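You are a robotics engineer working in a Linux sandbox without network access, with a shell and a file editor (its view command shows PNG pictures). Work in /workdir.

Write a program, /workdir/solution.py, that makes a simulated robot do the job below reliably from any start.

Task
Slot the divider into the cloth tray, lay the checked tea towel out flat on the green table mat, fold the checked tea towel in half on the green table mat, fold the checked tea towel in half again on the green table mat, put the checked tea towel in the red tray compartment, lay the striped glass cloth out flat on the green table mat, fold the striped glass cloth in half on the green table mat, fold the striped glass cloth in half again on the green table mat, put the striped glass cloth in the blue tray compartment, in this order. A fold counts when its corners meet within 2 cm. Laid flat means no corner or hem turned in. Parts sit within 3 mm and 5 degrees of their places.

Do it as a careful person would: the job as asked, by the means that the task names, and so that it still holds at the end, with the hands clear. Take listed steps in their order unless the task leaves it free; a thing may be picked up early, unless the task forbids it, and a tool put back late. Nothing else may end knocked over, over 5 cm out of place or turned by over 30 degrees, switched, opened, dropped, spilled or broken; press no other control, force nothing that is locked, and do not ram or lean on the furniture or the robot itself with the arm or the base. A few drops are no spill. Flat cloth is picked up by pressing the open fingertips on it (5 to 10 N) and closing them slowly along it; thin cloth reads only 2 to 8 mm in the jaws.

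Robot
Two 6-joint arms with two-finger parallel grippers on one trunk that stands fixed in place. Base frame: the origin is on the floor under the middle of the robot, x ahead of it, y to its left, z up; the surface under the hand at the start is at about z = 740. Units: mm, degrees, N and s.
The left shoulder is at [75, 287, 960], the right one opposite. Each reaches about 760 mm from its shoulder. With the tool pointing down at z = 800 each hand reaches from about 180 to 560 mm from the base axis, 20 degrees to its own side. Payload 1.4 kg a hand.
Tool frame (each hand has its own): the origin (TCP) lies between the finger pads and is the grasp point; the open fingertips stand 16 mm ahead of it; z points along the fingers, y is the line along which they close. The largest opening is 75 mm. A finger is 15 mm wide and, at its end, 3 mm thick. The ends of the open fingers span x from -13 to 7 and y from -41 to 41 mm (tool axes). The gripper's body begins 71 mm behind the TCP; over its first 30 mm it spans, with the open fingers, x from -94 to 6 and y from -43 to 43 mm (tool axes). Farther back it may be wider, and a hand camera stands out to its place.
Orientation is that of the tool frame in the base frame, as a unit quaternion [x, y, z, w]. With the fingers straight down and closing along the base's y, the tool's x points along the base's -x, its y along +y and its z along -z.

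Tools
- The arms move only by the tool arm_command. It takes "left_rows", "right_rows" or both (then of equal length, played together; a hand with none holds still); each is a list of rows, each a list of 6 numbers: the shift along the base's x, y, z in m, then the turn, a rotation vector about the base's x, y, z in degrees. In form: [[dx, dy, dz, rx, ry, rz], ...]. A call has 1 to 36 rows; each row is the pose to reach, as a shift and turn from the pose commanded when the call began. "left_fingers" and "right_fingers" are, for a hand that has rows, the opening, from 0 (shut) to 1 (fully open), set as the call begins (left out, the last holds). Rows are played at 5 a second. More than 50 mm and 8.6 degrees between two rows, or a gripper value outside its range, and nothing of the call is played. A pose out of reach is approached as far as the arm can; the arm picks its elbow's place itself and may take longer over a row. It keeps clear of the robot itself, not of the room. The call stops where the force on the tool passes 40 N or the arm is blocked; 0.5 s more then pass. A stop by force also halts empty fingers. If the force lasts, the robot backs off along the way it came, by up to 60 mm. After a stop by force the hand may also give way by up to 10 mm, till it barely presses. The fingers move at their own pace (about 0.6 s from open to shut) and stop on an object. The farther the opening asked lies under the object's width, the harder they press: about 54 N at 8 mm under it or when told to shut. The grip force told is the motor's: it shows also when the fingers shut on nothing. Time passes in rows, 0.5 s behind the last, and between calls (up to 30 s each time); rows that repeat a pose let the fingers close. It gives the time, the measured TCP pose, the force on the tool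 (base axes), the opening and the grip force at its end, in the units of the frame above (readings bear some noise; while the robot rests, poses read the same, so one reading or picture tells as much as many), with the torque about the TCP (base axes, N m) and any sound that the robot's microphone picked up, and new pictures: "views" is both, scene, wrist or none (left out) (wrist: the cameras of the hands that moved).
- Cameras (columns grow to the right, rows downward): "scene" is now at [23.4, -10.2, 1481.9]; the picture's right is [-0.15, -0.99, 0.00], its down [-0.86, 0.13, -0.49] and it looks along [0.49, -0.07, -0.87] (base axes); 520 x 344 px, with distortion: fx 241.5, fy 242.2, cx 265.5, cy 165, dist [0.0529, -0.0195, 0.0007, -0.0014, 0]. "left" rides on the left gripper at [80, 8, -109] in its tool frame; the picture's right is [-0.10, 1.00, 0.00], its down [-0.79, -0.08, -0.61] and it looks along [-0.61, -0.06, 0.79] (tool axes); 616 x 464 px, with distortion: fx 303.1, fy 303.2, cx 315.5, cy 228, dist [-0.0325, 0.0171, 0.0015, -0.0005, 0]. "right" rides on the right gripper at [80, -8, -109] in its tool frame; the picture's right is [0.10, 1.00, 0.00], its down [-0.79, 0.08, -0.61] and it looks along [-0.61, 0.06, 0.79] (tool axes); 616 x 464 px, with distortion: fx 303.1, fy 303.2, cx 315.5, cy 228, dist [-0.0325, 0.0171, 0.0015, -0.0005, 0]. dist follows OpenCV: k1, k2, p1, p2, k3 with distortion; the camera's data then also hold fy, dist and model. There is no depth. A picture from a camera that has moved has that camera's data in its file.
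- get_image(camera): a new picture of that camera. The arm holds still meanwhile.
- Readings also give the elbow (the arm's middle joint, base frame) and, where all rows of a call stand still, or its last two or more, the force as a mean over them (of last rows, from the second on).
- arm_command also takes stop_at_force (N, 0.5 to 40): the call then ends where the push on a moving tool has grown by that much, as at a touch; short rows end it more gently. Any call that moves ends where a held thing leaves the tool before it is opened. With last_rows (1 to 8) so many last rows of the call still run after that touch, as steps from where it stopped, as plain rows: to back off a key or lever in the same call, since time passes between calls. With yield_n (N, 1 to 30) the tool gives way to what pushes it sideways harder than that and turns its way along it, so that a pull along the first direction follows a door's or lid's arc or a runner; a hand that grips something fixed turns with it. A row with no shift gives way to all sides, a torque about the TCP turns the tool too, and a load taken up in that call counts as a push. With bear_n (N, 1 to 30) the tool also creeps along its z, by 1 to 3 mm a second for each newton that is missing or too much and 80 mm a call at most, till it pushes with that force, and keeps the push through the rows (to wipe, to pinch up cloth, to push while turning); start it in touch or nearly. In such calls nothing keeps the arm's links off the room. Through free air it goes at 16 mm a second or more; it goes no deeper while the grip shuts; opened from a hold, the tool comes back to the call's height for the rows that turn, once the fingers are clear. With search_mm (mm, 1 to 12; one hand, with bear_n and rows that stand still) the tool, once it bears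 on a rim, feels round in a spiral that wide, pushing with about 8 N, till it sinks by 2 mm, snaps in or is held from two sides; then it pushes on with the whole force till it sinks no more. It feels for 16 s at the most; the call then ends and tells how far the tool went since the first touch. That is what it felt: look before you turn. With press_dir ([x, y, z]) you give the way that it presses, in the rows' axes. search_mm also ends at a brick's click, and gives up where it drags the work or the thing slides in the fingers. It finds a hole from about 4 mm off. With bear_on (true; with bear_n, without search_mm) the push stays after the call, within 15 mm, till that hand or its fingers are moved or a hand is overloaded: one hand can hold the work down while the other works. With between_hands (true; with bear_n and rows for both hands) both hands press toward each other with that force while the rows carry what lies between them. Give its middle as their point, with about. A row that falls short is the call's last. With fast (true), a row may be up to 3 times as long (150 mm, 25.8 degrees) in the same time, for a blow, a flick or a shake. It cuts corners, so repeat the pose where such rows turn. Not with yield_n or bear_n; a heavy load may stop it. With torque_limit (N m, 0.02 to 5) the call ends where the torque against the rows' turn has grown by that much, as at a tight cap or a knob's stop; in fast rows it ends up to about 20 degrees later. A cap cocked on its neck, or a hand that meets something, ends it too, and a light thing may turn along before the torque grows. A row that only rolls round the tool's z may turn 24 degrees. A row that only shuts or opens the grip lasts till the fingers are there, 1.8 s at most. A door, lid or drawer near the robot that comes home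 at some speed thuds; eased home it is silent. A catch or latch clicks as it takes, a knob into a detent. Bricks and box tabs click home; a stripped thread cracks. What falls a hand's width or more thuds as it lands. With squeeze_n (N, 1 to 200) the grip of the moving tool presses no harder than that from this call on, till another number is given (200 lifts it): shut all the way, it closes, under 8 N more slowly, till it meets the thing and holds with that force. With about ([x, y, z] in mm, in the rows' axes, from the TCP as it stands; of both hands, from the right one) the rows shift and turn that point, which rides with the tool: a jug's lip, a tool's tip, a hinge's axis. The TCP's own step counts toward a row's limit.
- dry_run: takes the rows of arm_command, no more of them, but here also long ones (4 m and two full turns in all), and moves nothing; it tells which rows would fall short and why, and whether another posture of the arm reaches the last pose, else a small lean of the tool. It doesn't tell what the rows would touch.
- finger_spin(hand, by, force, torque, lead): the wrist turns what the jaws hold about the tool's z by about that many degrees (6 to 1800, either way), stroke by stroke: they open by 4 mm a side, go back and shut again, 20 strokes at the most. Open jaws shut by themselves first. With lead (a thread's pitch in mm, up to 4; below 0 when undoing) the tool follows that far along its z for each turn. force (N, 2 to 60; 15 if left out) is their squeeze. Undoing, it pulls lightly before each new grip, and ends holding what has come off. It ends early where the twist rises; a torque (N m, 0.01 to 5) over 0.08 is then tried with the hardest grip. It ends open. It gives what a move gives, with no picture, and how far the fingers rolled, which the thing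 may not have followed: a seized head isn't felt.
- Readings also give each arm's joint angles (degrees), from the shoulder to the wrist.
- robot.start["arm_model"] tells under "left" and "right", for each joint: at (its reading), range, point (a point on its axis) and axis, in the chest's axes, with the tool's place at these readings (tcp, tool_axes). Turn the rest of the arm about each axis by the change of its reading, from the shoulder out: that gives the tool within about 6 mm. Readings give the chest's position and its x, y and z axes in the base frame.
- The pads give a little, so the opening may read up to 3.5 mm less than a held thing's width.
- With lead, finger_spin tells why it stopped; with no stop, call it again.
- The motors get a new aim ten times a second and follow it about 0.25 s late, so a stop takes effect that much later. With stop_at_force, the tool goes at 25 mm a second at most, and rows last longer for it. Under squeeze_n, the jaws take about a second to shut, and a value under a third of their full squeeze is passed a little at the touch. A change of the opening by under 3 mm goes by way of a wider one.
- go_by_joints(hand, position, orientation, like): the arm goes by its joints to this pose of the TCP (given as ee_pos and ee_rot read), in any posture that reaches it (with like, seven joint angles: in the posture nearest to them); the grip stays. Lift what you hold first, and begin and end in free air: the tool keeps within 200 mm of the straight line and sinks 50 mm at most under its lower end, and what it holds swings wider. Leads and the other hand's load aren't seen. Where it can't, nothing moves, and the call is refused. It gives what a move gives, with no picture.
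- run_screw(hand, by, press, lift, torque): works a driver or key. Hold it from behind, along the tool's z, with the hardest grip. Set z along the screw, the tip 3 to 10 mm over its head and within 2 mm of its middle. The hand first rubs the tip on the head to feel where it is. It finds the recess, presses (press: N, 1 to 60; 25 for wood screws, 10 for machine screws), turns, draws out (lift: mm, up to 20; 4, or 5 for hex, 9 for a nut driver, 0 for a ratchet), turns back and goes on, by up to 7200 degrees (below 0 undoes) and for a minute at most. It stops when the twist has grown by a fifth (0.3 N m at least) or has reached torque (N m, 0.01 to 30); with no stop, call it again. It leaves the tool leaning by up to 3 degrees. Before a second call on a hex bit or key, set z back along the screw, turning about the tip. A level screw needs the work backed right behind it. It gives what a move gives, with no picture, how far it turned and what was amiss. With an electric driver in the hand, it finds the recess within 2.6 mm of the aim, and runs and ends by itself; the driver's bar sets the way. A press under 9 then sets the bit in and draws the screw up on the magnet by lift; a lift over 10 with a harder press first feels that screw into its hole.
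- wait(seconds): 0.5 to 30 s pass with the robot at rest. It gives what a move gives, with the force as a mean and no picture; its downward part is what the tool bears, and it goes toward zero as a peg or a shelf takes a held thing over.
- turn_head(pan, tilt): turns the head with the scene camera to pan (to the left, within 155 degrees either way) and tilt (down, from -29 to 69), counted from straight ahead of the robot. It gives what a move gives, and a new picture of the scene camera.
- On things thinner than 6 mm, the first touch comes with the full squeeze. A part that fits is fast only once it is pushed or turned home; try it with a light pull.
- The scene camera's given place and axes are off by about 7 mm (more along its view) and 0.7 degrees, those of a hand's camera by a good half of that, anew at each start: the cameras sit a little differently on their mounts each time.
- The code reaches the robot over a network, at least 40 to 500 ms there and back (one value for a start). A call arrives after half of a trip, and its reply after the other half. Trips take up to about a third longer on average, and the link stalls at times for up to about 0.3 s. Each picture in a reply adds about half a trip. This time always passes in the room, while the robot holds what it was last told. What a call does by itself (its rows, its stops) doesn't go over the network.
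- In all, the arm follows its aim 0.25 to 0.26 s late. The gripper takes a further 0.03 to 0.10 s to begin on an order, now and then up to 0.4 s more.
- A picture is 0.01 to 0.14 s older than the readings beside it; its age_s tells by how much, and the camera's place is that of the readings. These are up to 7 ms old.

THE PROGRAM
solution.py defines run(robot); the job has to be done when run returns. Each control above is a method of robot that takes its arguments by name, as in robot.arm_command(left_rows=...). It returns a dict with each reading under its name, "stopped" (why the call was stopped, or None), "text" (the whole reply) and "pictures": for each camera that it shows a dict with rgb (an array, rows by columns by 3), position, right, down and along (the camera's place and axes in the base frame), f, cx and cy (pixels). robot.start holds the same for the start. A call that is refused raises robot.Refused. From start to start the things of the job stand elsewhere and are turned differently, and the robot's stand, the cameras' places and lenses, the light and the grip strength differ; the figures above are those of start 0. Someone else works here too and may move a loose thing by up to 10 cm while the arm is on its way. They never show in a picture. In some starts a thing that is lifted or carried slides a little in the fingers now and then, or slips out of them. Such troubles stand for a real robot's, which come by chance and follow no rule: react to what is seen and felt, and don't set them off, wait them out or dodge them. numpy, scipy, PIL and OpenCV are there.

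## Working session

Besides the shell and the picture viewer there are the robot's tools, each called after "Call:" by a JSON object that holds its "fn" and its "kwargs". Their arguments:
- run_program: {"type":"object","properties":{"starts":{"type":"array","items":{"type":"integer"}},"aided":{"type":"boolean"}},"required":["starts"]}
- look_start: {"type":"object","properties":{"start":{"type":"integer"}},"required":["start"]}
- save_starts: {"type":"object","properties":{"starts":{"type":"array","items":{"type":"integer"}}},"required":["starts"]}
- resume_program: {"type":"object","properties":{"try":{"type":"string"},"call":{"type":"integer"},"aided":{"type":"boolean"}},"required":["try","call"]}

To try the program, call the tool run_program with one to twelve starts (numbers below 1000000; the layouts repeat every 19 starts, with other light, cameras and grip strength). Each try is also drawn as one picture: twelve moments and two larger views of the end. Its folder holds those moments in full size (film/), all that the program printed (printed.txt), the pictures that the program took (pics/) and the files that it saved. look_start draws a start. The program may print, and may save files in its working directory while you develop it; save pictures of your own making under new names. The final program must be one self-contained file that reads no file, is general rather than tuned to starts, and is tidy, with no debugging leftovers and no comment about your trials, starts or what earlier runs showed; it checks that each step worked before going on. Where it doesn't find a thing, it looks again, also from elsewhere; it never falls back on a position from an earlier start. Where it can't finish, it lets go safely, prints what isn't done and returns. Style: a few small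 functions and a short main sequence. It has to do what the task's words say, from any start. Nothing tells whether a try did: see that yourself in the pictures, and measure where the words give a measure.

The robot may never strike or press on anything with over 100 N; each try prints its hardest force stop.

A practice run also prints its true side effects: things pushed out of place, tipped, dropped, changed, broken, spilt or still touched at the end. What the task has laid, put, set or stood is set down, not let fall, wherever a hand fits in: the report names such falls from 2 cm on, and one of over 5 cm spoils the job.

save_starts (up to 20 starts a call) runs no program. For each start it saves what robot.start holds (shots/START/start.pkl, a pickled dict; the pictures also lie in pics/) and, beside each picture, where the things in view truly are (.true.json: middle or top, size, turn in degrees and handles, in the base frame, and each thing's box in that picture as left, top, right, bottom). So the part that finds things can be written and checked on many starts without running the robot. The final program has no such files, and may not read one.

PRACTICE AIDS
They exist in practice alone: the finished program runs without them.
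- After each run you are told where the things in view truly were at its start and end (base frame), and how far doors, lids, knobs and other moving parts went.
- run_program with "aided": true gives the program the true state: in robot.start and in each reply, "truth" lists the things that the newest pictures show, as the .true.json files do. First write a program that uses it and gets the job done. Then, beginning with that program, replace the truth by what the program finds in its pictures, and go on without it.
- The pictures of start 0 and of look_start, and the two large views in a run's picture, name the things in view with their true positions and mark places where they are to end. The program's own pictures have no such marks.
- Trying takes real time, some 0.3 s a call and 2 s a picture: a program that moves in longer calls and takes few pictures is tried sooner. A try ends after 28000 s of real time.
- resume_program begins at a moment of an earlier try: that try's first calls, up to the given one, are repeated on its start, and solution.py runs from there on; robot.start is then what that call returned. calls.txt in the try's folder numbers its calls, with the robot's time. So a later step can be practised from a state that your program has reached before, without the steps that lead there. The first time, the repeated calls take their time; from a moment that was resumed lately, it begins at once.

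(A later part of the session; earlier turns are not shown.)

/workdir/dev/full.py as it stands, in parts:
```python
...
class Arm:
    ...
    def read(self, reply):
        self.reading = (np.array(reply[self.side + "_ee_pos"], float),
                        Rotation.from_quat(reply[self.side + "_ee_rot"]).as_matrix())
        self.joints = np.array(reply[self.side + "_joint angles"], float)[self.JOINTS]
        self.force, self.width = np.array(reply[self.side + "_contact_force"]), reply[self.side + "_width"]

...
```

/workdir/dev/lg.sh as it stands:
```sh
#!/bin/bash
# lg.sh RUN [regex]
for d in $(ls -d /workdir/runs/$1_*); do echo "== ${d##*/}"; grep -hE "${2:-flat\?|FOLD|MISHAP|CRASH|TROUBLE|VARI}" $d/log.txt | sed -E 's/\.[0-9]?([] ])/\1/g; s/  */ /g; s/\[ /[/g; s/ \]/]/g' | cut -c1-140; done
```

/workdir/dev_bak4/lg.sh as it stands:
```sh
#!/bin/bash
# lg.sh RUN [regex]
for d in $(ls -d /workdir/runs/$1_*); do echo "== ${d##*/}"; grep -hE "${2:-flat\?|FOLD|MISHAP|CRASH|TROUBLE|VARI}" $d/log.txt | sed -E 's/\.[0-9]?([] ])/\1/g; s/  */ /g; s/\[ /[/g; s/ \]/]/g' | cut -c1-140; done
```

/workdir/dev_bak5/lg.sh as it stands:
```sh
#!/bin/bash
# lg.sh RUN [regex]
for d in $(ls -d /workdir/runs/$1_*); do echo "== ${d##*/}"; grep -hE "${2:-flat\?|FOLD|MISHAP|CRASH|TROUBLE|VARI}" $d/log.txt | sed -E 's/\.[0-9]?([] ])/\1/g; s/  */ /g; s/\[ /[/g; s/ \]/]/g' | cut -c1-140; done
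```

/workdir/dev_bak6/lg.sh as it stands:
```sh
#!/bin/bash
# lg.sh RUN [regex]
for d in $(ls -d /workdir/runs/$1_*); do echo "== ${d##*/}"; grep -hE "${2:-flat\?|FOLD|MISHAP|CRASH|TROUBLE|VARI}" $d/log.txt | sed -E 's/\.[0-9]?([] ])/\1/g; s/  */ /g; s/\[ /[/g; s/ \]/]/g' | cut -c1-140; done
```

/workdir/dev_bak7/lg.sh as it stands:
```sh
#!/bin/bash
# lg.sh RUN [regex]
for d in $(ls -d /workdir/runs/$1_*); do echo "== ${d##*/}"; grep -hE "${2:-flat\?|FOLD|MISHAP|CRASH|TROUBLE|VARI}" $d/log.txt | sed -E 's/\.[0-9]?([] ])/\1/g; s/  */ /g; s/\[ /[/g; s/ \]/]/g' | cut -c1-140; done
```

View /workdir/v.png

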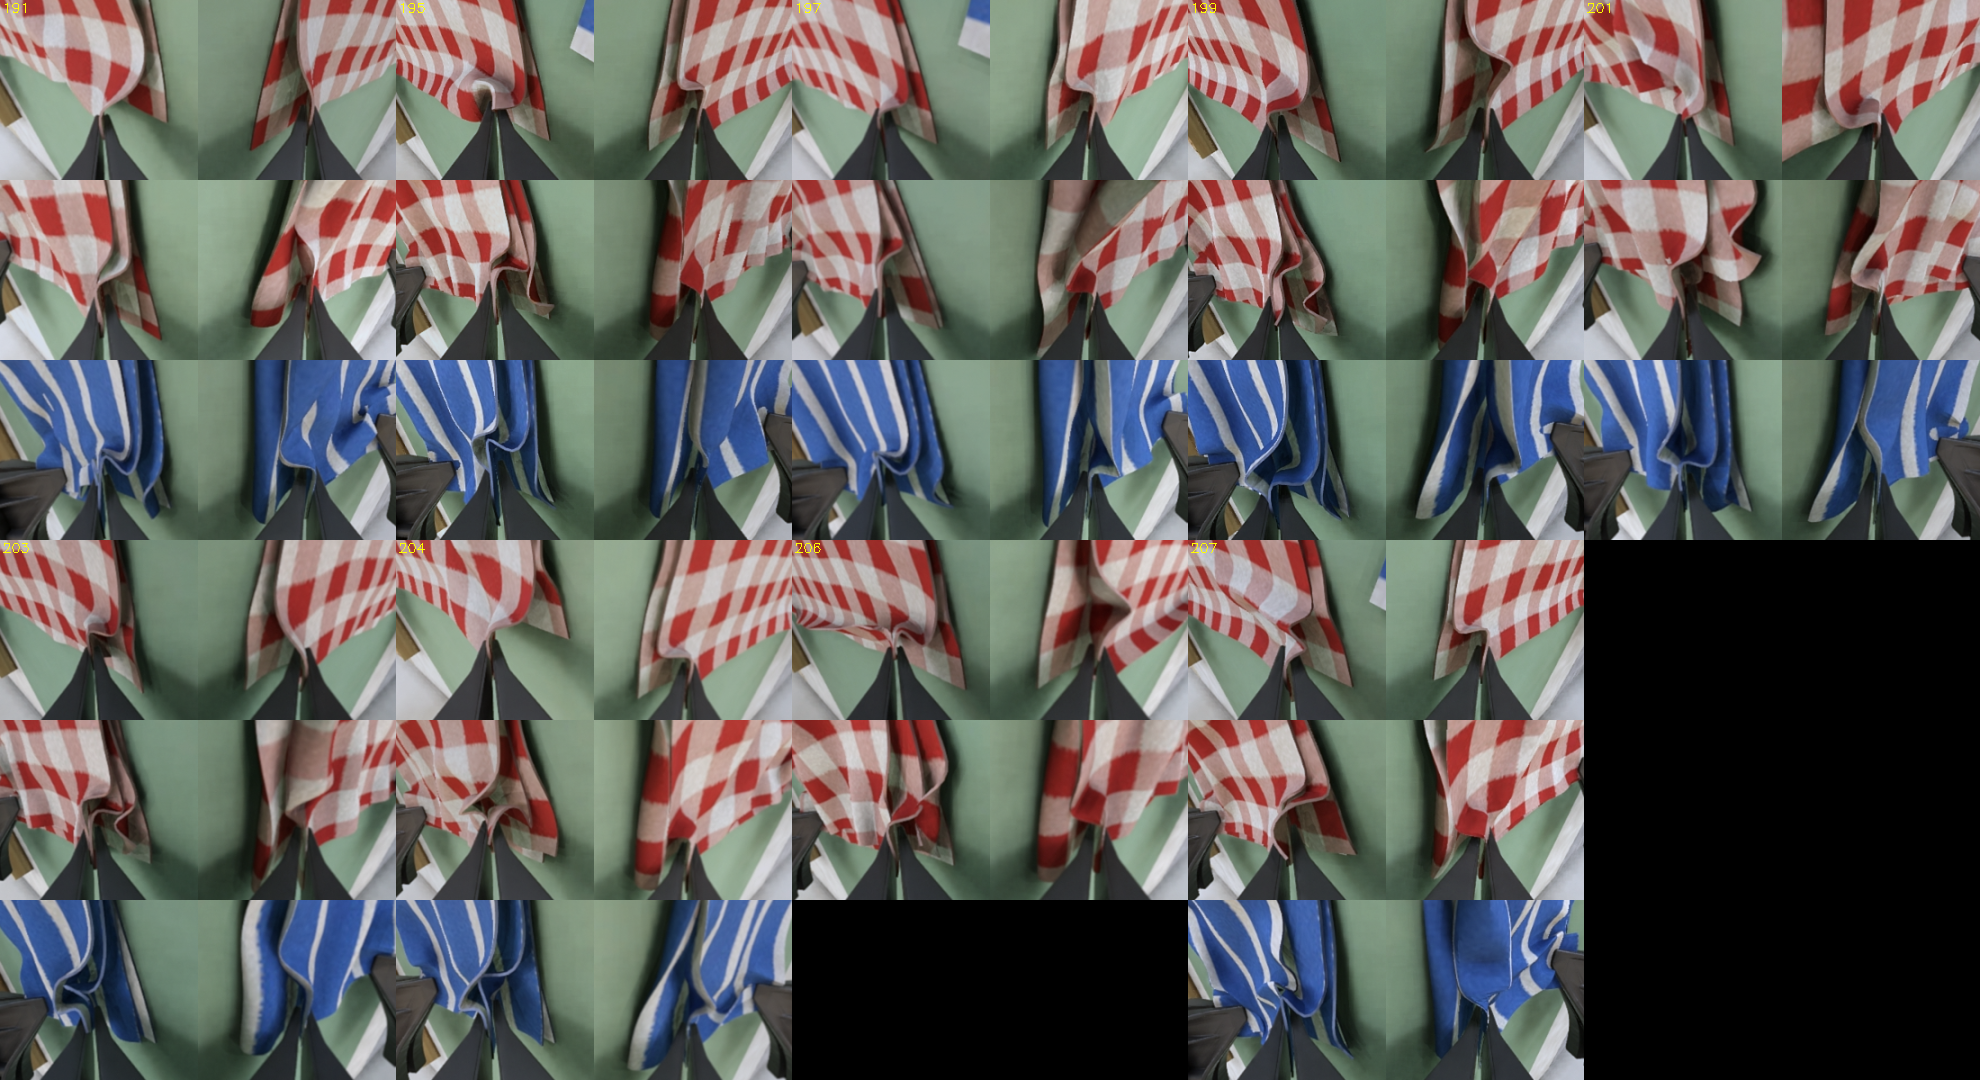

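```bash
cd /workdir && python3 dev/sheet.py 084 turned:0:0.82 hturned:0:0.82:0,70,268,287 hturned:1:0.82:0,70,268,287 target:0:0.75 target:1:0.75
```

```text
(no output)
```

View /workdir/v.png

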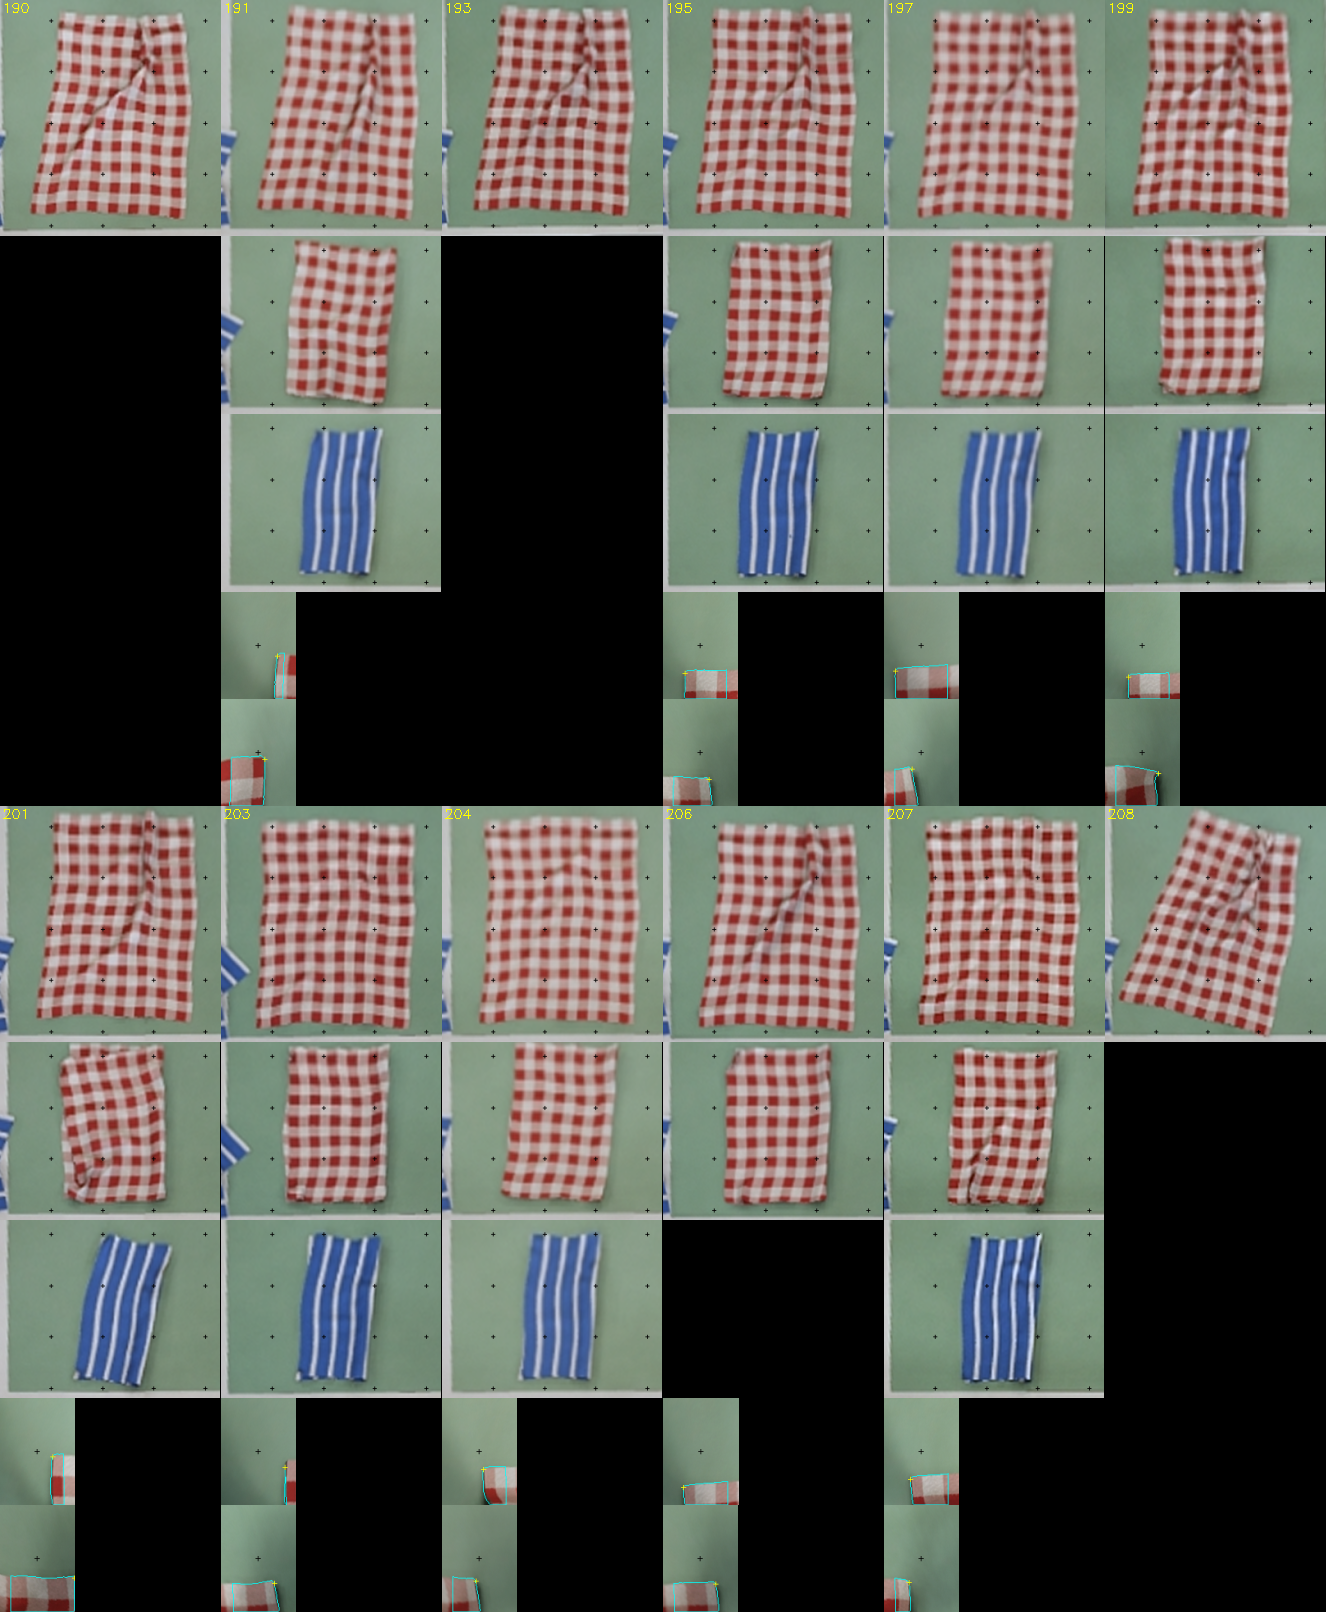

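```bash
cd /workdir && for d in runs/084_*; do echo -n "${d##*start} "; grep -m1 -A1 " turn_round |" $d/log.txt | head -2 | grep -v "turn_round.*Fz-" | sed -E 's/\[[0-9]+ [0-9]+s\] +\. turn_round//; s/ w[0-9.]+//g; s/  */ /g' | head -1| cut -c1-170; done; grep -m3 -B4 -A2 "force on" runs/084_start208/log.txt | cut -c1-200 | head -12; dev/lg.sh 084 'flat\? ' | sed -n '/206/,/207/p' | cut -c1-100; python3 - <<'E'
import cv2,glob,numpy as np,re
ims=[]
for r,col,lo,hi in (('084_start206','blue',0,28),):
    ns=[int(m[1]) for m in re.finditer(r'\[(\d+) \d+s\] flat\? '+col,open(f'runs/{r}/log.txt').read())][lo:hi]
    for n in ns:
        f=glob.glob(f'runs/{r}/x_{n:03d}_scene.png')[0]
        im=cv2.imread(f)[95:235,170:350]; im=cv2.resize(im,None,fx=1.3,fy=1.3,interpolation=cv2.INTER_CUBIC); cv2.putText(im,str(n),(3,14),0,.5,(0,0,0),1); ims.append(im)
while len(ims)%7: ims.append(ims[0]*0)
cv2.imwrite('v.png',np.vstack([np.hstack(ims[i:i+7]) for i in range(0,len(ims),7)]))
E
```

```text
190  |l [379.2 94.1 760.3] e[8. 2.4 3.3] Fz5 t-0.2 |r [ 646.2 -112. 759.2] e[-1.6 -7.1 2.3] Fz3 t-22.2 
191  |l [389.2 81.5 759.6] e[10.8 3.5 2.6] Fz6 t-0.3 |r [ 651.9 -127.3 760. ] e[-2.7 -6.3 3.1] Fz3 t-22.3 
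193  |l [386.3 88.6 759.1] e[8.7 3.2 2.1] Fz6 t-0.0 |r [ 653.2 -115.7 758.2] e[-3.1 -6.5 1.2] Fz5 t-21.7 
195  |l [383.3 86.4 759.3] e[8. 2.7 2.3] Fz4 t-0.0 |r [ 647.8 -118.4 758.6] e[-3.2 -7.1 1.6] Fz6 t-21.6 
197  |l [381. 92. 759.2] e[7.7 4.3 2.2] Fz3 t-0.2 |r [ 651.8 -118.1 758.7] e[-2.5 -6.2 1.7] Fz6 t-22.0 
199  |l [384.4 101.3 758. ] e[8.5 1.5 1. ] Fz4 t-0.3 |r [ 647.9 -101.9 758.8] e[-2. -5.8 1.8] Fz5 t-21.7 
201  |l [380.5 84.2 758.7] e[7.5 3.1 1.7] Fz6 t-0.2 |r [ 655.2 -127.9 760.3] e[ 0.3 -8. 4.1] Fz7 t-28.7 
203  |l [374.8 88. 758.6] e[6.4 3.7 1.6] Fz6 t0.1 |r [ 645.7 -119.2 758.6] e[-0.4 -6.7 2. ] Fz6 t-25.4 
204  |l [380.6 81.7 758.5] e[6.8 3.6 1.5] Fz5 t-0.1 |r [ 648.1 -124.7 760.7] e[-0.5 -6.5 3.8] Fz4 t-22.9 
206  |l [370.7 83.1 758.3] e[5.2 2.9 1.3] Fz5 t0.4 |r [ 638.7 -125.5 760.1] e[-3.1 -7.9 3.1] Fz5 t-22.0 
207  |l [378.6 88.4 758.9] e[5.7 1.9 1.9] Fz5 t-0.2 |r [ 648. -122. 759.8] e[-2.4 -6.6 2.9] Fz5 t-22.0 
208  |l [375.9 84.5 757.4] e[4.3 2.5 0.4] Fz6 t0.3 |r [ 640.2 -127.7 757.5] e[-11.3 -9.9 0.3] Fz8 t-20.1 
[92 178s]   . touch |l [656.9  66.  768.2] e[-0.5  0.1  2. ] Fz-0 w8.8 t0.0 |r [ 490.5 -248.   769.4] e[ 0.8 -0.6  3.2] Fz1 w8.8 t0.1 
[93 180s]   . touch |l [653.6  68.8 756.1] e[-4.4  3.  -4.1] Fz4 w7.9 t-0.1 |r [ 483.8 -248.2  758.3] e[-5.1 -1.4 -2. ] Fz4 w7.8 t-0.2 
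[94 183s]   . stroke |l [606.5 152.5 756. ] e[ -0.9 -16.4  -2.2] Fz2 w8.0 t-1.7 |r [ 625.3 -223.2  781.5] e[ 5.8  3.2 23.2] Fz9 w7.8 t0.5 
[95 185s]   . stroke |l [606.3 153.5 791.7] e[-0.3  1.  -4.3] Fz-1 w8.0 t-1.8 |r [ 625.7 -223.2  822.5] e[0.4 0.  1. ] Fz-2 w7.9 t0.6 
[96 187s]   . see.park |l [605.9 153.5 791.7] e[0. 0. 0.] Fz1 w8.0 t-1.8 |r [ 601.2 -226.4  789.6] e[0. 0. 0.] Fz-2 w7.9 t0.5 stopped in row 1 (right hand): the force on the tool passed its limit at 4
[96 187s]     ! ['stopped in row 1 (right hand): the force on the tool passed its limit at 40 N (the readings are from after the stop); the commanded pose is now the measured one']
[97 188s]   . see.park |l [321.1 356.  959.9] e[-3.  -0.2 -0.1] Fz-1 w8.0 t0.2 
[98 190s]   . see.park |r [ 319.7 -355.4  960.3] e[-4.4  0.6  0.3] Fz2 w7.9 t-0.1 
--
[194 398s] flat? red on 1.00 area 0.78 [87.  41.6 61.5 87. ] [301.8 333.8 289.2 302.8] [  7.2 -17.7] 8.43 False
[195 402s]   . touch |l [312.5  57.9 783.1] e[ 1.2 -2.6  1.1] Fz1 w7.4 t-0.3 |r [ 364.1 -192.6  773.7] e[-7.6 -1.3 -8.3] Fz2 w7.7 t-0.2 
[196 404s]   . touch |l [311.6  59.5 764.9] e[ 0.3 -1.1 -0.1] Fz1 w7.4 t-0.3 |r [ 361.4 -192.4  758.9] e[-10.3  -1.1  -6.1] Fz4 w7.7 t-0.1 
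[81 139s] flat? red on 0.00 area 0.30 [206 121 220 220] [173 165 157 194] [100 234] 5.67 False
[90 167s] flat? red on 1.00 area 0.78 [100 4 52 100] [304 312 367 238] [-19 -47] -22.08 False
[97 185s] flat? red on 1.00 area 1.00 [9 20 20 9] [399 276 394 306] [-5 -9] -1.79 True
[104 201s] flat? red on 1.00 area 1.03 [6 3 10 10] [408 304 393 293] [-5 -9] -2.99 False
[111 215s] flat? red on 1.00 area 1.04 [3 4 8 8] [398 308 406 307] [-3 -1] -1.46 True
[123 245s] flat? red on 1.00 area 0.96 [139 139 75 15] [251 400 309 415] [42 50] 1.79 False
[130 270s] flat? red on 1.00 area 1.00 [21 15 12 21] [371 313 397 304] [63 2] -8.97 False
[137 284s] flat? red on 1.00 area 1.03 [4 8 5 5] [394 313 392 310] [17 8] -1.63 False
[144 297s] flat? red on 1.00 area 1.03 [3 6 2 5] [395 313 400 308] [15 5] -0.96 True
[274 549s] flat? blue on 0.03 area 0.54 [58 103 103 81] [247 164 228 169] [-92 319] 10.54 False
[281 569s] flat? blue on 0.91 area 0.97 [5 10 27 27] [290 282 283 249] [-4 112] -26.96 False
[288 585s] flat? blue on 1.00 area 0.98 [8 5 19 19] [290 277 280 257] [-16 6] -2.81 False
[295 601s] flat? blue on 1.00 area 0.99 [5 3 21 21] [286 284 285 255] [-5 0] -0.63 True
[304 620s] flat? blue on 1.00 area 0.99 [5 3 19 19] [285 284 286 256] [-5 0] -0.53 True
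[315 640s] flat? blue on 1.00 area 0.99 [5 5 20 20] [287 283 284 256] [-5 0] -0 True
[328 678s] flat? blue on 1.00 area 1.04 [3 3 5 5] [288 288 288 281] [3 -0] -0.67 True
== 084_start193
[81 152s] flat? red on 0.00 area 0.30 [246 118 183 246] [155 140 209 203] [190 242] -1.08 False
[90 180s] flat? red on 1.00 area 0.81 [81 6 40 81] [338 308 386 234] [-3 -47] -19.61 False
[97 200s] flat? red on 1.00 area 0.98 [9 21 21 9] [394 280 382 300] [2 -3] 0.42 True
[104 213s] flat? red on 1.00 area 1.01 [10 10 10 10] [388 292 401 304] [1 -5] 0 True
[111 229s] flat? red on 1.00 area 1.03 [5 4 6 6] [404 304 390 304] [-0 -5] -0.92 True
[123 261s] flat? red on 1.00 area 0.95 [136 136 50 38] [251 407 303 403] [36 42] 7.88 False
[127 273s] flat? red on 1.00 area 0.95 [136 136 50 38] [251 408 305 396] [36 42] 7.91 False
[130 277s] flat? red on 1.00 area 0.95 [136 136 49 39] [250 407 304 396] [36 42] 8.17 False
[133 282s] flat? red on 1.00 area 0.95 [136 136 52 36] [249 405 304 403] [36 43] 7.51 False
[136 287s] flat? red on 1.00 area 0.95 [136 136 50 38] [250 405 304 403] [36 42] 7.92 False
[139 292s] flat? red on 1.00 area 0.95 [136 136 52 38] [250 409 305 403] [36 43] 7.61 False
[142 297s] flat? red on 1.00 area 0.95 [136 136 62 29] [249 407 305 396] [37 47] 5.63 False
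[145 301s] flat? red on 1.00 area 0.95 [137 137 57 34] [251 407 304 403] [36 45] 6.67 False
[148 306s] flat? red on 1.00 area 0.95 [136 136 51 39] [248 407 305 403] [36 43] 7.76 False
[151 311s] flat? red on 1.00 area 0.95 [136 136 51 37] [249 406 305 403] [36 43] 7.72 False
[164 347s] flat? red on 1.00 area 0.93 [93 98 90 7] [311 369 299 367] [20 3] 6.74 False
[171 366s] flat? red on 0.99 area 0.92 [98 100 79 17] [311 362 287 371] [8 55] -8.83 False
[178 385s] flat? red on 1.00 area 0.85 [83 110 110 10] [315 341 286 350] [-2 43] 12.07 False
[185 403s] flat? red on 1.00 area 0.86 [64 110 110 31] [306 341 280 364] [-3 26] 8.73 False
[192 420s] flat? red on 1.00 area 0.86 [65 108 108 28] [307 336 284 365] [-2 28] 8.41 False
[205 460s] flat? red on 0.99 area 0.89 [80 105 105 17] [299 360 279 355] [-11 81] 4.17 False
[212 480s] flat? red on 1.00 area 0.83 [104 107 57 44] [305 346 285 340] [11 33] -7.06 False
[219 499s] flat? red on 0.99 area 0.86 [63 106 106 30] [307 360 286 344] [-2 32] 9.15 False
[226 516s] flat? red on 1.00 area 0.86 [50 108 107 43] [305 340 286 352] [-0 25] 6.04 False
[233 533s] flat? red on 1.00 area 0.86 [49 106 106 45] [302 341 283 354] [-1 20] 6.05 False
[246 570s] flat? red on 1.00 area 0.93 [94 103 93 11] [307 368 294 367] [25 99] -3.35 False
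[253 589s] flat? red on 1.00 area 0.87 [67 107 106 24] [309 354 287 353] [5 48] 9.35 False
[260 608s] flat? red on 0.99 area 0.87 [100 102 62 62] [313 357 278 365] [1 28] -4.97 False
[267 624s] flat? red on 1.00 area 0.87 [99 100 59 59] [306 356 276 351] [3 23] -3.49 False
[274 640s] flat? red on 1.00 area 0.87 [100 101 61 61] [302 366 276 345] [2 22] -3.18 False
[287 681s] flat? red on 0.98 area 0.92 [93 99 76 21] [308 368 289 372] [-10 78] 9.76 False
[294 699s] flat? red on 0.99 area 0.87 [102 103 58 58] [300 360 276 369] [2 27] -5.47 False
[301 718s] flat? red on 0.99 area 0.86 [67 109 108 26] [312 354 284 354] [0 37] 10.58 False
== 084_start195
[81 129s] flat? red on 0.00 area 0.30 [202 122 218 218] [178 166 156 193] [103 237] 8.41 False
[90 155s] flat? red on 1.00 area 0.81 [76 5 50 76] [337 308 367 232] [-17 -50] -21.13 False
[97 172s] flat? red on 1.00 area 0.99 [9 17 17 9] [395 279 397 300] [4 -8] 1.44 True
[104 186s] flat? red on 1.00 area 1.01 [4 5 7 7] [405 303 393 304] [6 -14] 0.72 True
[240 439s] flat? blue on 0.02 area 0.55 [94 88 49 94] [241 163 230 179] [-32 306] -4.22 False
[247 457s] flat? blue on 0.91 area 1.00 [4 8 9 9] [289 277 278 279] [-11 107] -23.87 False
[254 474s] flat? blue on 1.00 area 1.01 [4 7 7 5] [284 274 279 284] [-8 -0] 1.76 True
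== 084_start197
[81 126s] flat? red on 0.00 area 0.29 [248 125 182 248] [154 138 210 196] [193 240] -1.41 False
[90 153s] flat? red on 1.00 area 0.82 [43 44 43 43] [327 312 344 246] [-2 -14] -22.45 False
[97 170s] flat? red on 1.00 area 1.00 [10 16 16 10] [389 286 391 306] [-1 -9] -0.66 True
[104 184s] flat? red on 1.00 area 1.04 [2 3 9 9] [402 308 402 307] [-0 -10] -1.85 False
[111 198s] flat? red on 1.00 area 1.03 [5 4 9 9] [390 300 386 304] [-1 -6] -0.33 True
[118 210s] flat? red on 1.00 area 1.03 [5 3 4 5] [396 304 400 309] [-1 -7] -0.28 True
[248 445s] flat? blue on 0.01 area 0.53 [91 90 50 91] [235 174 224 187] [-33 305] -4 False
[255 463s] flat? blue on 0.91 area 1.01 [3 7 11 11] [289 280 277 280] [-6 111] -25.32 False
[262 480s] flat? blue on 1.00 area 1.03 [2 2 5 5] [287 281 278 281] [-5 -1] 1.14 True
== 084_start199
[81 113s] flat? red on 0.00 area 0.30 [202 123 218 218] [176 162 162 195] [102 237] 9.31 False
[90 138s] flat? red on 1.00 area 0.82 [44 49 54 54] [376 306 342 198] [-7 -13] -27.05 False
[97 154s] flat? red on 1.00 area 0.96 [6 18 18 10] [388 290 386 301] [10 -17] -0.52 False
[104 166s] flat? red on 1.00 area 1.02 [10 5 7 10] [399 306 390 304] [2 -13] -1.13 False
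[111 176s] flat? red on 1.00 area 1.02 [11 5 7 11] [388 310 397 301] [0 -11] -1.29 False
[118 186s] flat? red on 1.00 area 1.01 [11 5 8 11] [382 308 398 296] [-1 -4] -1.81 True
[125 200s] flat? red on 1.00 area 1.01 [8 6 7 8] [396 301 393 303] [-0 -9] -2.11 False
[132 213s] flat? red on 1.00 area 1.03 [4 4 7 7] [395 308 392 307] [-1 -4] -1 True
[268 446s] flat? blue on 0.00 area 0.52 [105 92 51 105] [212 166 233 180] [-35 304] -5.06 False
[275 464s] flat? blue on 0.94 area 1.01 [3 8 8 8] [288 276 284 283] [8 99] -18.96 False
[282 478s] flat? blue on 1.00 area 1.02 [4 6 6 6] [285 279 281 286] [-4 5] 1.89 True
== 084_start201
[81 115s] flat? red on 0.00 area 0.30 [201 122 218 218] [179 167 156 187] [104 236] 8 False
[90 141s] flat? red on 1.00 area 0.81 [52 43 38 52] [337 311 337 242] [3 -14] -20.95 False
[97 158s] flat? red on 1.00 area 0.99 [8 22 22 8] [397 278 395 308] [1 -10] -0.44 True
[104 170s] flat? red on 1.00 area 1.03 [5 3 6 6] [410 304 396 309] [3 -11] -1.27 True
[233 393s] flat? blue on 0.01 area 0.54 [106 106 53 76] [233 174 214 186] [-28 353] -5.59 False
[240 410s] flat? blue on 0.92 area 1.00 [4 8 12 12] [289 275 280 276] [-3 108] -25.38 False
[247 426s] flat? blue on 1.00 area 1.02 [3 6 6 6] [284 274 281 284] [-7 6] 2.49 True
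== 084_start203
[81 123s] flat? red on 0.00 area 0.30 [202 123 219 219] [174 168 156 198] [101 237] 8.68 False
[90 149s] flat? red on 1.00 area 0.78 [113 5 45 113] [307 306 366 238] [-14 -46] -20.07 False
[97 166s] flat? red on 1.00 area 1.00 [12 12 12 12] [400 286 396 293] [2 -8] -0.31 True
[104 180s] flat? red on 1.00 area 1.03 [5 6 8 8] [396 308 395 302] [2 -7] -1.26 True
[240 423s] flat? blue on 0.05 area 0.61 [101 59 50 101] [260 206 250 143] [-46 296] -13.94 False
[247 443s] flat? blue on 1.00 area 0.98 [8 4 25 25] [289 287 292 246] [59 28] -14.83 False
[254 456s] flat? blue on 1.00 area 1.02 [4 3 5 5] [288 281 278 283] [1 6] 1.55 True
== 084_start204
[81 118s] flat? red on 0.00 area 0.29 [208 122 223 223] [174 165 153 194] [96 233] 6.67 False
[90 143s] flat? red on 1.00 area 0.86 [29 46 46 29] [385 267 352 257] [-11 -4] -14.94 False
[97 157s] flat? red on 1.00 area 0.94 [13 28 32 16] [384 274 386 301] [-17 -5] 2.74 False
[104 171s] flat? red on 1.00 area 0.98 [5 31 31 14] [396 270 387 307] [-3 -4] 0.46 True
[111 187s] flat? red on 1.00 area 0.98 [5 29 30 14] [398 272 384 303] [-3 -4] 0.48 True
[118 203s] flat? red on 1.00 area 0.98 [5 30 30 14] [405 273 378 310] [-3 -3] 0.49 True
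[131 237s] flat? red on 1.00 area 1.04 [3 2 11 11] [401 314 386 307] [5 -6] -1.07 True
[138 249s] flat? red on 1.00 area 1.05 [4 1 7 7] [388 310 394 306] [4 -6] -1.25 True
[145 263s] flat? red on 1.00 area 1.04 [4 2 9 9] [404 314 402 300] [5 -8] -2.19 False
[152 277s] flat? red on 1.00 area 1.05 [4 1 6 6] [398 310 396 306] [1 -11] -0.87 True
[281 496s] flat? blue on 0.00 area 0.51 [109 86 55 109] [213 179 212 180] [-34 299] -5.39 False
[288 514s] flat? blue on 0.94 area 0.94 [4 9 38 38] [292 283 251 253] [-5 100] -21.21 False
[295 528s] flat? blue on 1.00 area 0.95 [10 10 24 27] [290 287 249 259] [-9 5] -0 True
[302 540s] flat? blue on 1.00 area 0.95 [9 11 23 26] [287 279 256 253] [-12 1] -0.82 True
[309 555s] flat? blue on 1.00 area 0.95 [9 10 24 28] [280 280 246 257] [-11 1] -0.39 True
[316 567s] flat? blue on 1.00 area 0.96 [6 10 24 24] [285 287 251 263] [-15 1] -1.81 False
[329 600s] flat? blue on 1.00 area 1.04 [3 4 6 6] [276 286 279 273] [9 -1] -1.32 True
== 084_start206
[81 117s] flat? red on 0.00 area 0.30 [244 119 179 244] [156 140 202 198] [192 240] -1.93 False
[90 146s] flat? red on 1.00 area 0.71 [63 83 83 63] [351 255 315 235] [-14 -3] -7.63 False
[97 161s] flat? red on 1.00 area 0.91 [15 45 45 16] [386 257 393 306] [-27 6] 6.26 False
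[104 175s] flat? red on 1.00 area 0.95 [9 38 38 17] [398 264 381 310] [-4 -1] -0.07 True
[114 194s] flat? red on 1.00 area 0.95 [8 38 38 17] [397 263 381 310] [-4 -0] -0.02 True
[121 210s] flat? red on 1.00 area 0.95 [9 38 38 17] [398 263 375 306] [-4 -0] -0.02 True
[134 244s] flat? red on 1.00 area 1.00 [6 6 11 11] [393 306 382 304] [0 -14] -2.23 False
[141 256s] flat? red on 1.00 area 1.01 [5 4 9 9] [397 311 406 300] [-2 -11] -2.59 False
[148 270s] flat? red on 1.00 area 1.01 [5 6 9 9] [394 300 395 306] [-2 -6] 0.03 True
[284 500s] flat? blue on 0.00 area 0.52 [106 87 49 106] [218 180 224 182] [-33 303] -6.02 False
[291 518s] flat? blue on 0.00 area 0.55 [96 96 58 85] [221 173 236 184] [-30 362] -0.48 False
[300 542s] flat? blue on 0.99 area 0.98 [30 7 9 30] [249 277 283 285] [31 53] -27.12 False
[307 556s] flat? blue on 1.00 area 0.99 [26 4 9 26] [254 281 284 281] [-5 3] 1.59 True
[314 570s] flat? blue on 1.00 area 0.98 [30 3 11 30] [248 278 286 276] [-9 3] 1.37 True
[321 583s] flat? blue on 1.00 area 0.97 [31 4 13 31] [245 282 276 278] [-13 -3] -1.66 True
[328 598s] flat? blue on 1.00 area 0.98 [32 5 11 32] [253 281 288 268] [-16 -10] -4 False
[343 632s] flat? blue on 1.00 area 0.98 [38 4 12 38] [236 279 280 266] [-16 -12] -6.48 False
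[350 648s] flat? blue on 1.00 area 0.99 [33 4 8 33] [249 274 279 278] [-0 -17] 0.31 True
[357 661s] flat? blue on 1.00 area 0.96 [26 9 13 26] [248 274 280 270] [0 -30] -3.34 False
[364 677s] flat? blue on 1.00 area 0.96 [33 7 13 33] [250 276 276 280] [0 -19] 2.03 False
[371 692s] flat? blue on 1.00 area 0.96 [32 5 14 32] [252 282 284 275] [-2 -22] -0.14 False
[384 723s] flat? blue on 1.00 area 0.98 [32 7 7 32] [254 280 274 288] [-1 -8] 0.87 True
[391 737s] flat? blue on 1.00 area 0.98 [26 5 9 26] [252 282 282 274] [-4 -24] -3.21 False
[398 752s] flat? blue on 1.00 area 0.98 [30 4 9 30] [249 274 282 281] [-1 -20] -0 False
[405 767s] flat? blue on 1.00 area 0.97 [31 3 10 31] [248 275 282 277] [-2 -19] -0 False
[412 781s] flat? blue on 1.00 area 0.97 [31 4 10 31] [248 276 282 278] [-2 -20] -0.48 False
[431 826s] flat? blue on 1.00 area 0.98 [32 2 8 32] [250 278 285 268] [7 -29] -2.28 False
[438 842s] flat? blue on 1.00 area 1.01 [27 2 3 27] [257 285 276 290] [3 -10] -0.96 True
[445 855s] flat? blue on 1.00 area 1.01 [28 2 4 28] [258 285 287 287] [-0 -9] -2.18 True
[452 870s] flat? blue on 1.00 area 1.00 [29 1 5 29] [249 283 286 282] [-7 -18] -5.75 False
[459 886s] flat? blue on 1.00 area 1.00 [25 3 6 25] [261 278 287 266] [-6 -16] -2.94 False
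[472 917s] flat? blue on 1.00 area 0.97 [26 3 28 28] [262 286 249 273] [-0 4] -0.02 True
[479 931s] flat? blue on 1.00 area 1.00 [24 3 16 24] [251 281 262 283] [-1 -5] -2.35 True
[486 944s] flat? blue on 1.00 area 0.98 [20 5 17 20] [262 281 272 260] [-0 -21] -5.68 False
[496 960s] flat? blue on 1.00 area 0.98 [20 6 12 20] [253 283 278 284] [3 -20] -4.49 False
[503 978s] flat? blue on 1.00 area 0.97 [23 4 14 23] [259 281 278 265] [0 -17] -2.66 False
[516 1012s] flat? blue on 1.00 area 0.99 [21 3 10 21] [262 278 282 274] [9 -15] 0 False
== 084_start207
[90 170s] flat? red on 1.00 area 0.86 [65 6 42 65] [381 306 375 206] [-8 -40] -18.66 False
[99 190s] flat? red on 1.00 area 0.97 [7 19 19 5] [396 286 392 310] [2 -16] -0.87 False
[106 204s] flat? red on 1.00 area 1.01 [13 3 10 13] [396 308 390 301] [-1 -8] -2.58 True
[113 219s] flat? red on 1.00 area 1.03 [4 3 7 7] [406 308 386 305] [-1 -9] -3.26 False
[120 232s] flat? red on 1.00 area 1.02 [6 4 6 6] [393 310 392 296] [-2 -10] -2.82 False
[127 249s] flat? red on 1.00 area 1.02 [6 4 6 6] [396 300 397 310] [-2 -7] -1.29 True
[139 279s] flat? red on 1.00 area 0.90 [157 157 67 20] [222 411 308 387] [42 62] -4.76 False
[143 290s] flat? red on 1.00 area 0.90 [157 157 61 26] [223 410 308 385] [41 61] -3.26 False
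[146 294s] flat? red on 1.00 area 0.90 [156 156 68 19] [220 412 307 389] [42 62] -4.98 False
[149 298s] flat? red on 1.00 area 0.90 [156 156 61 26] [221 412 307 396] [40 61] -3.24 False
[152 303s] flat? red on 1.00 area 0.90 [156 156 60 26] [221 411 308 388] [41 60] -3.14 False
[155 307s] flat? red on 1.00 area 0.90 [157 157 65 22] [220 410 308 387] [41 62] -4.15 False
[158 311s] flat? red on 1.00 area 0.90 [157 157 65 22] [224 412 307 381] [41 62] -4.17 False
[161 316s] flat? red on 1.00 area 0.90 [156 156 60 27] [220 411 308 396] [40 60] -2.92 False
[164 320s] flat? red on 1.00 area 0.90 [157 157 61 26] [222 412 308 397] [41 60] -3.27 False
[167 324s] flat? red on 1.00 area 0.90 [157 157 61 26] [221 411 308 397] [40 60] -3.24 False
[180 362s] flat? red on 1.00 area 0.83 [85 20 76 85] [307 346 299 302] [0 -78] 0.42 False
[187 380s] flat? red on 1.00 area 0.69 [90 108 88 39] [306 295 270 299] [31 13] -3.49 False
[194 398s] flat? red on 1.00 area 0.78 [87 41 61 87] [301 333 289 302] [7 -17] 8.43 False
[203 415s] flat? red on 1.00 area 0.78 [88 53 53 88] [301 335 284 318] [-0 -24] 7.56 False
[212 433s] flat? red on 1.00 area 0.78 [86 54 54 86] [300 329 282 319] [-3 -22] 6.15 False
[225 471s] flat? red on 1.00 area 0.82 [68 103 103 28] [292 348 291 315] [6 57] 6.82 False
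[232 488s] flat? red on 1.00 area 0.71 [95 113 81 33] [296 310 282 305] [27 24] -7 False
[239 506s] flat? red on 1.00 area 0.77 [71 107 107 32] [298 334 294 300] [1 54] 7.86 False
[246 521s] flat? red on 0.99 area 0.78 [48 105 105 46] [300 339 281 305] [-17 12] 5.89 False
[253 538s] flat? red on 1.00 area 0.78 [50 106 106 44] [299 333 287 306] [-17 15] 5.01 False
[266 573s] flat? red on 1.00 area 0.87 [97 103 76 39] [300 357 256 360] [8 89] -4.32 False
[273 592s] flat? red on 1.00 area 0.84 [71 109 109 22] [313 342 279 351] [-2 41] 11.87 False
[280 610s] flat? red on 1.00 area 0.82 [96 98 68 68] [301 337 272 358] [5 23] -3.97 False
[287 626s] flat? red on 1.00 area 0.85 [97 98 66 66] [310 352 276 355] [1 20] -2.83 False
[294 642s] flat? red on 1.00 area 0.85 [97 98 64 64] [298 351 296 337] [2 19] -2.45 False
[301 658s] flat? red on 1.00 area 0.85 [97 98 68 68] [300 353 274 356] [0 17] -1 False
[314 696s] flat? red on 1.00 area 0.91 [95 98 78 20] [300 357 292 366] [-1 96] 6.13 False
[321 714s] flat? red on 1.00 area 0.90 [99 103 64 31] [300 348 290 365] [4 84] 5.15 False
```

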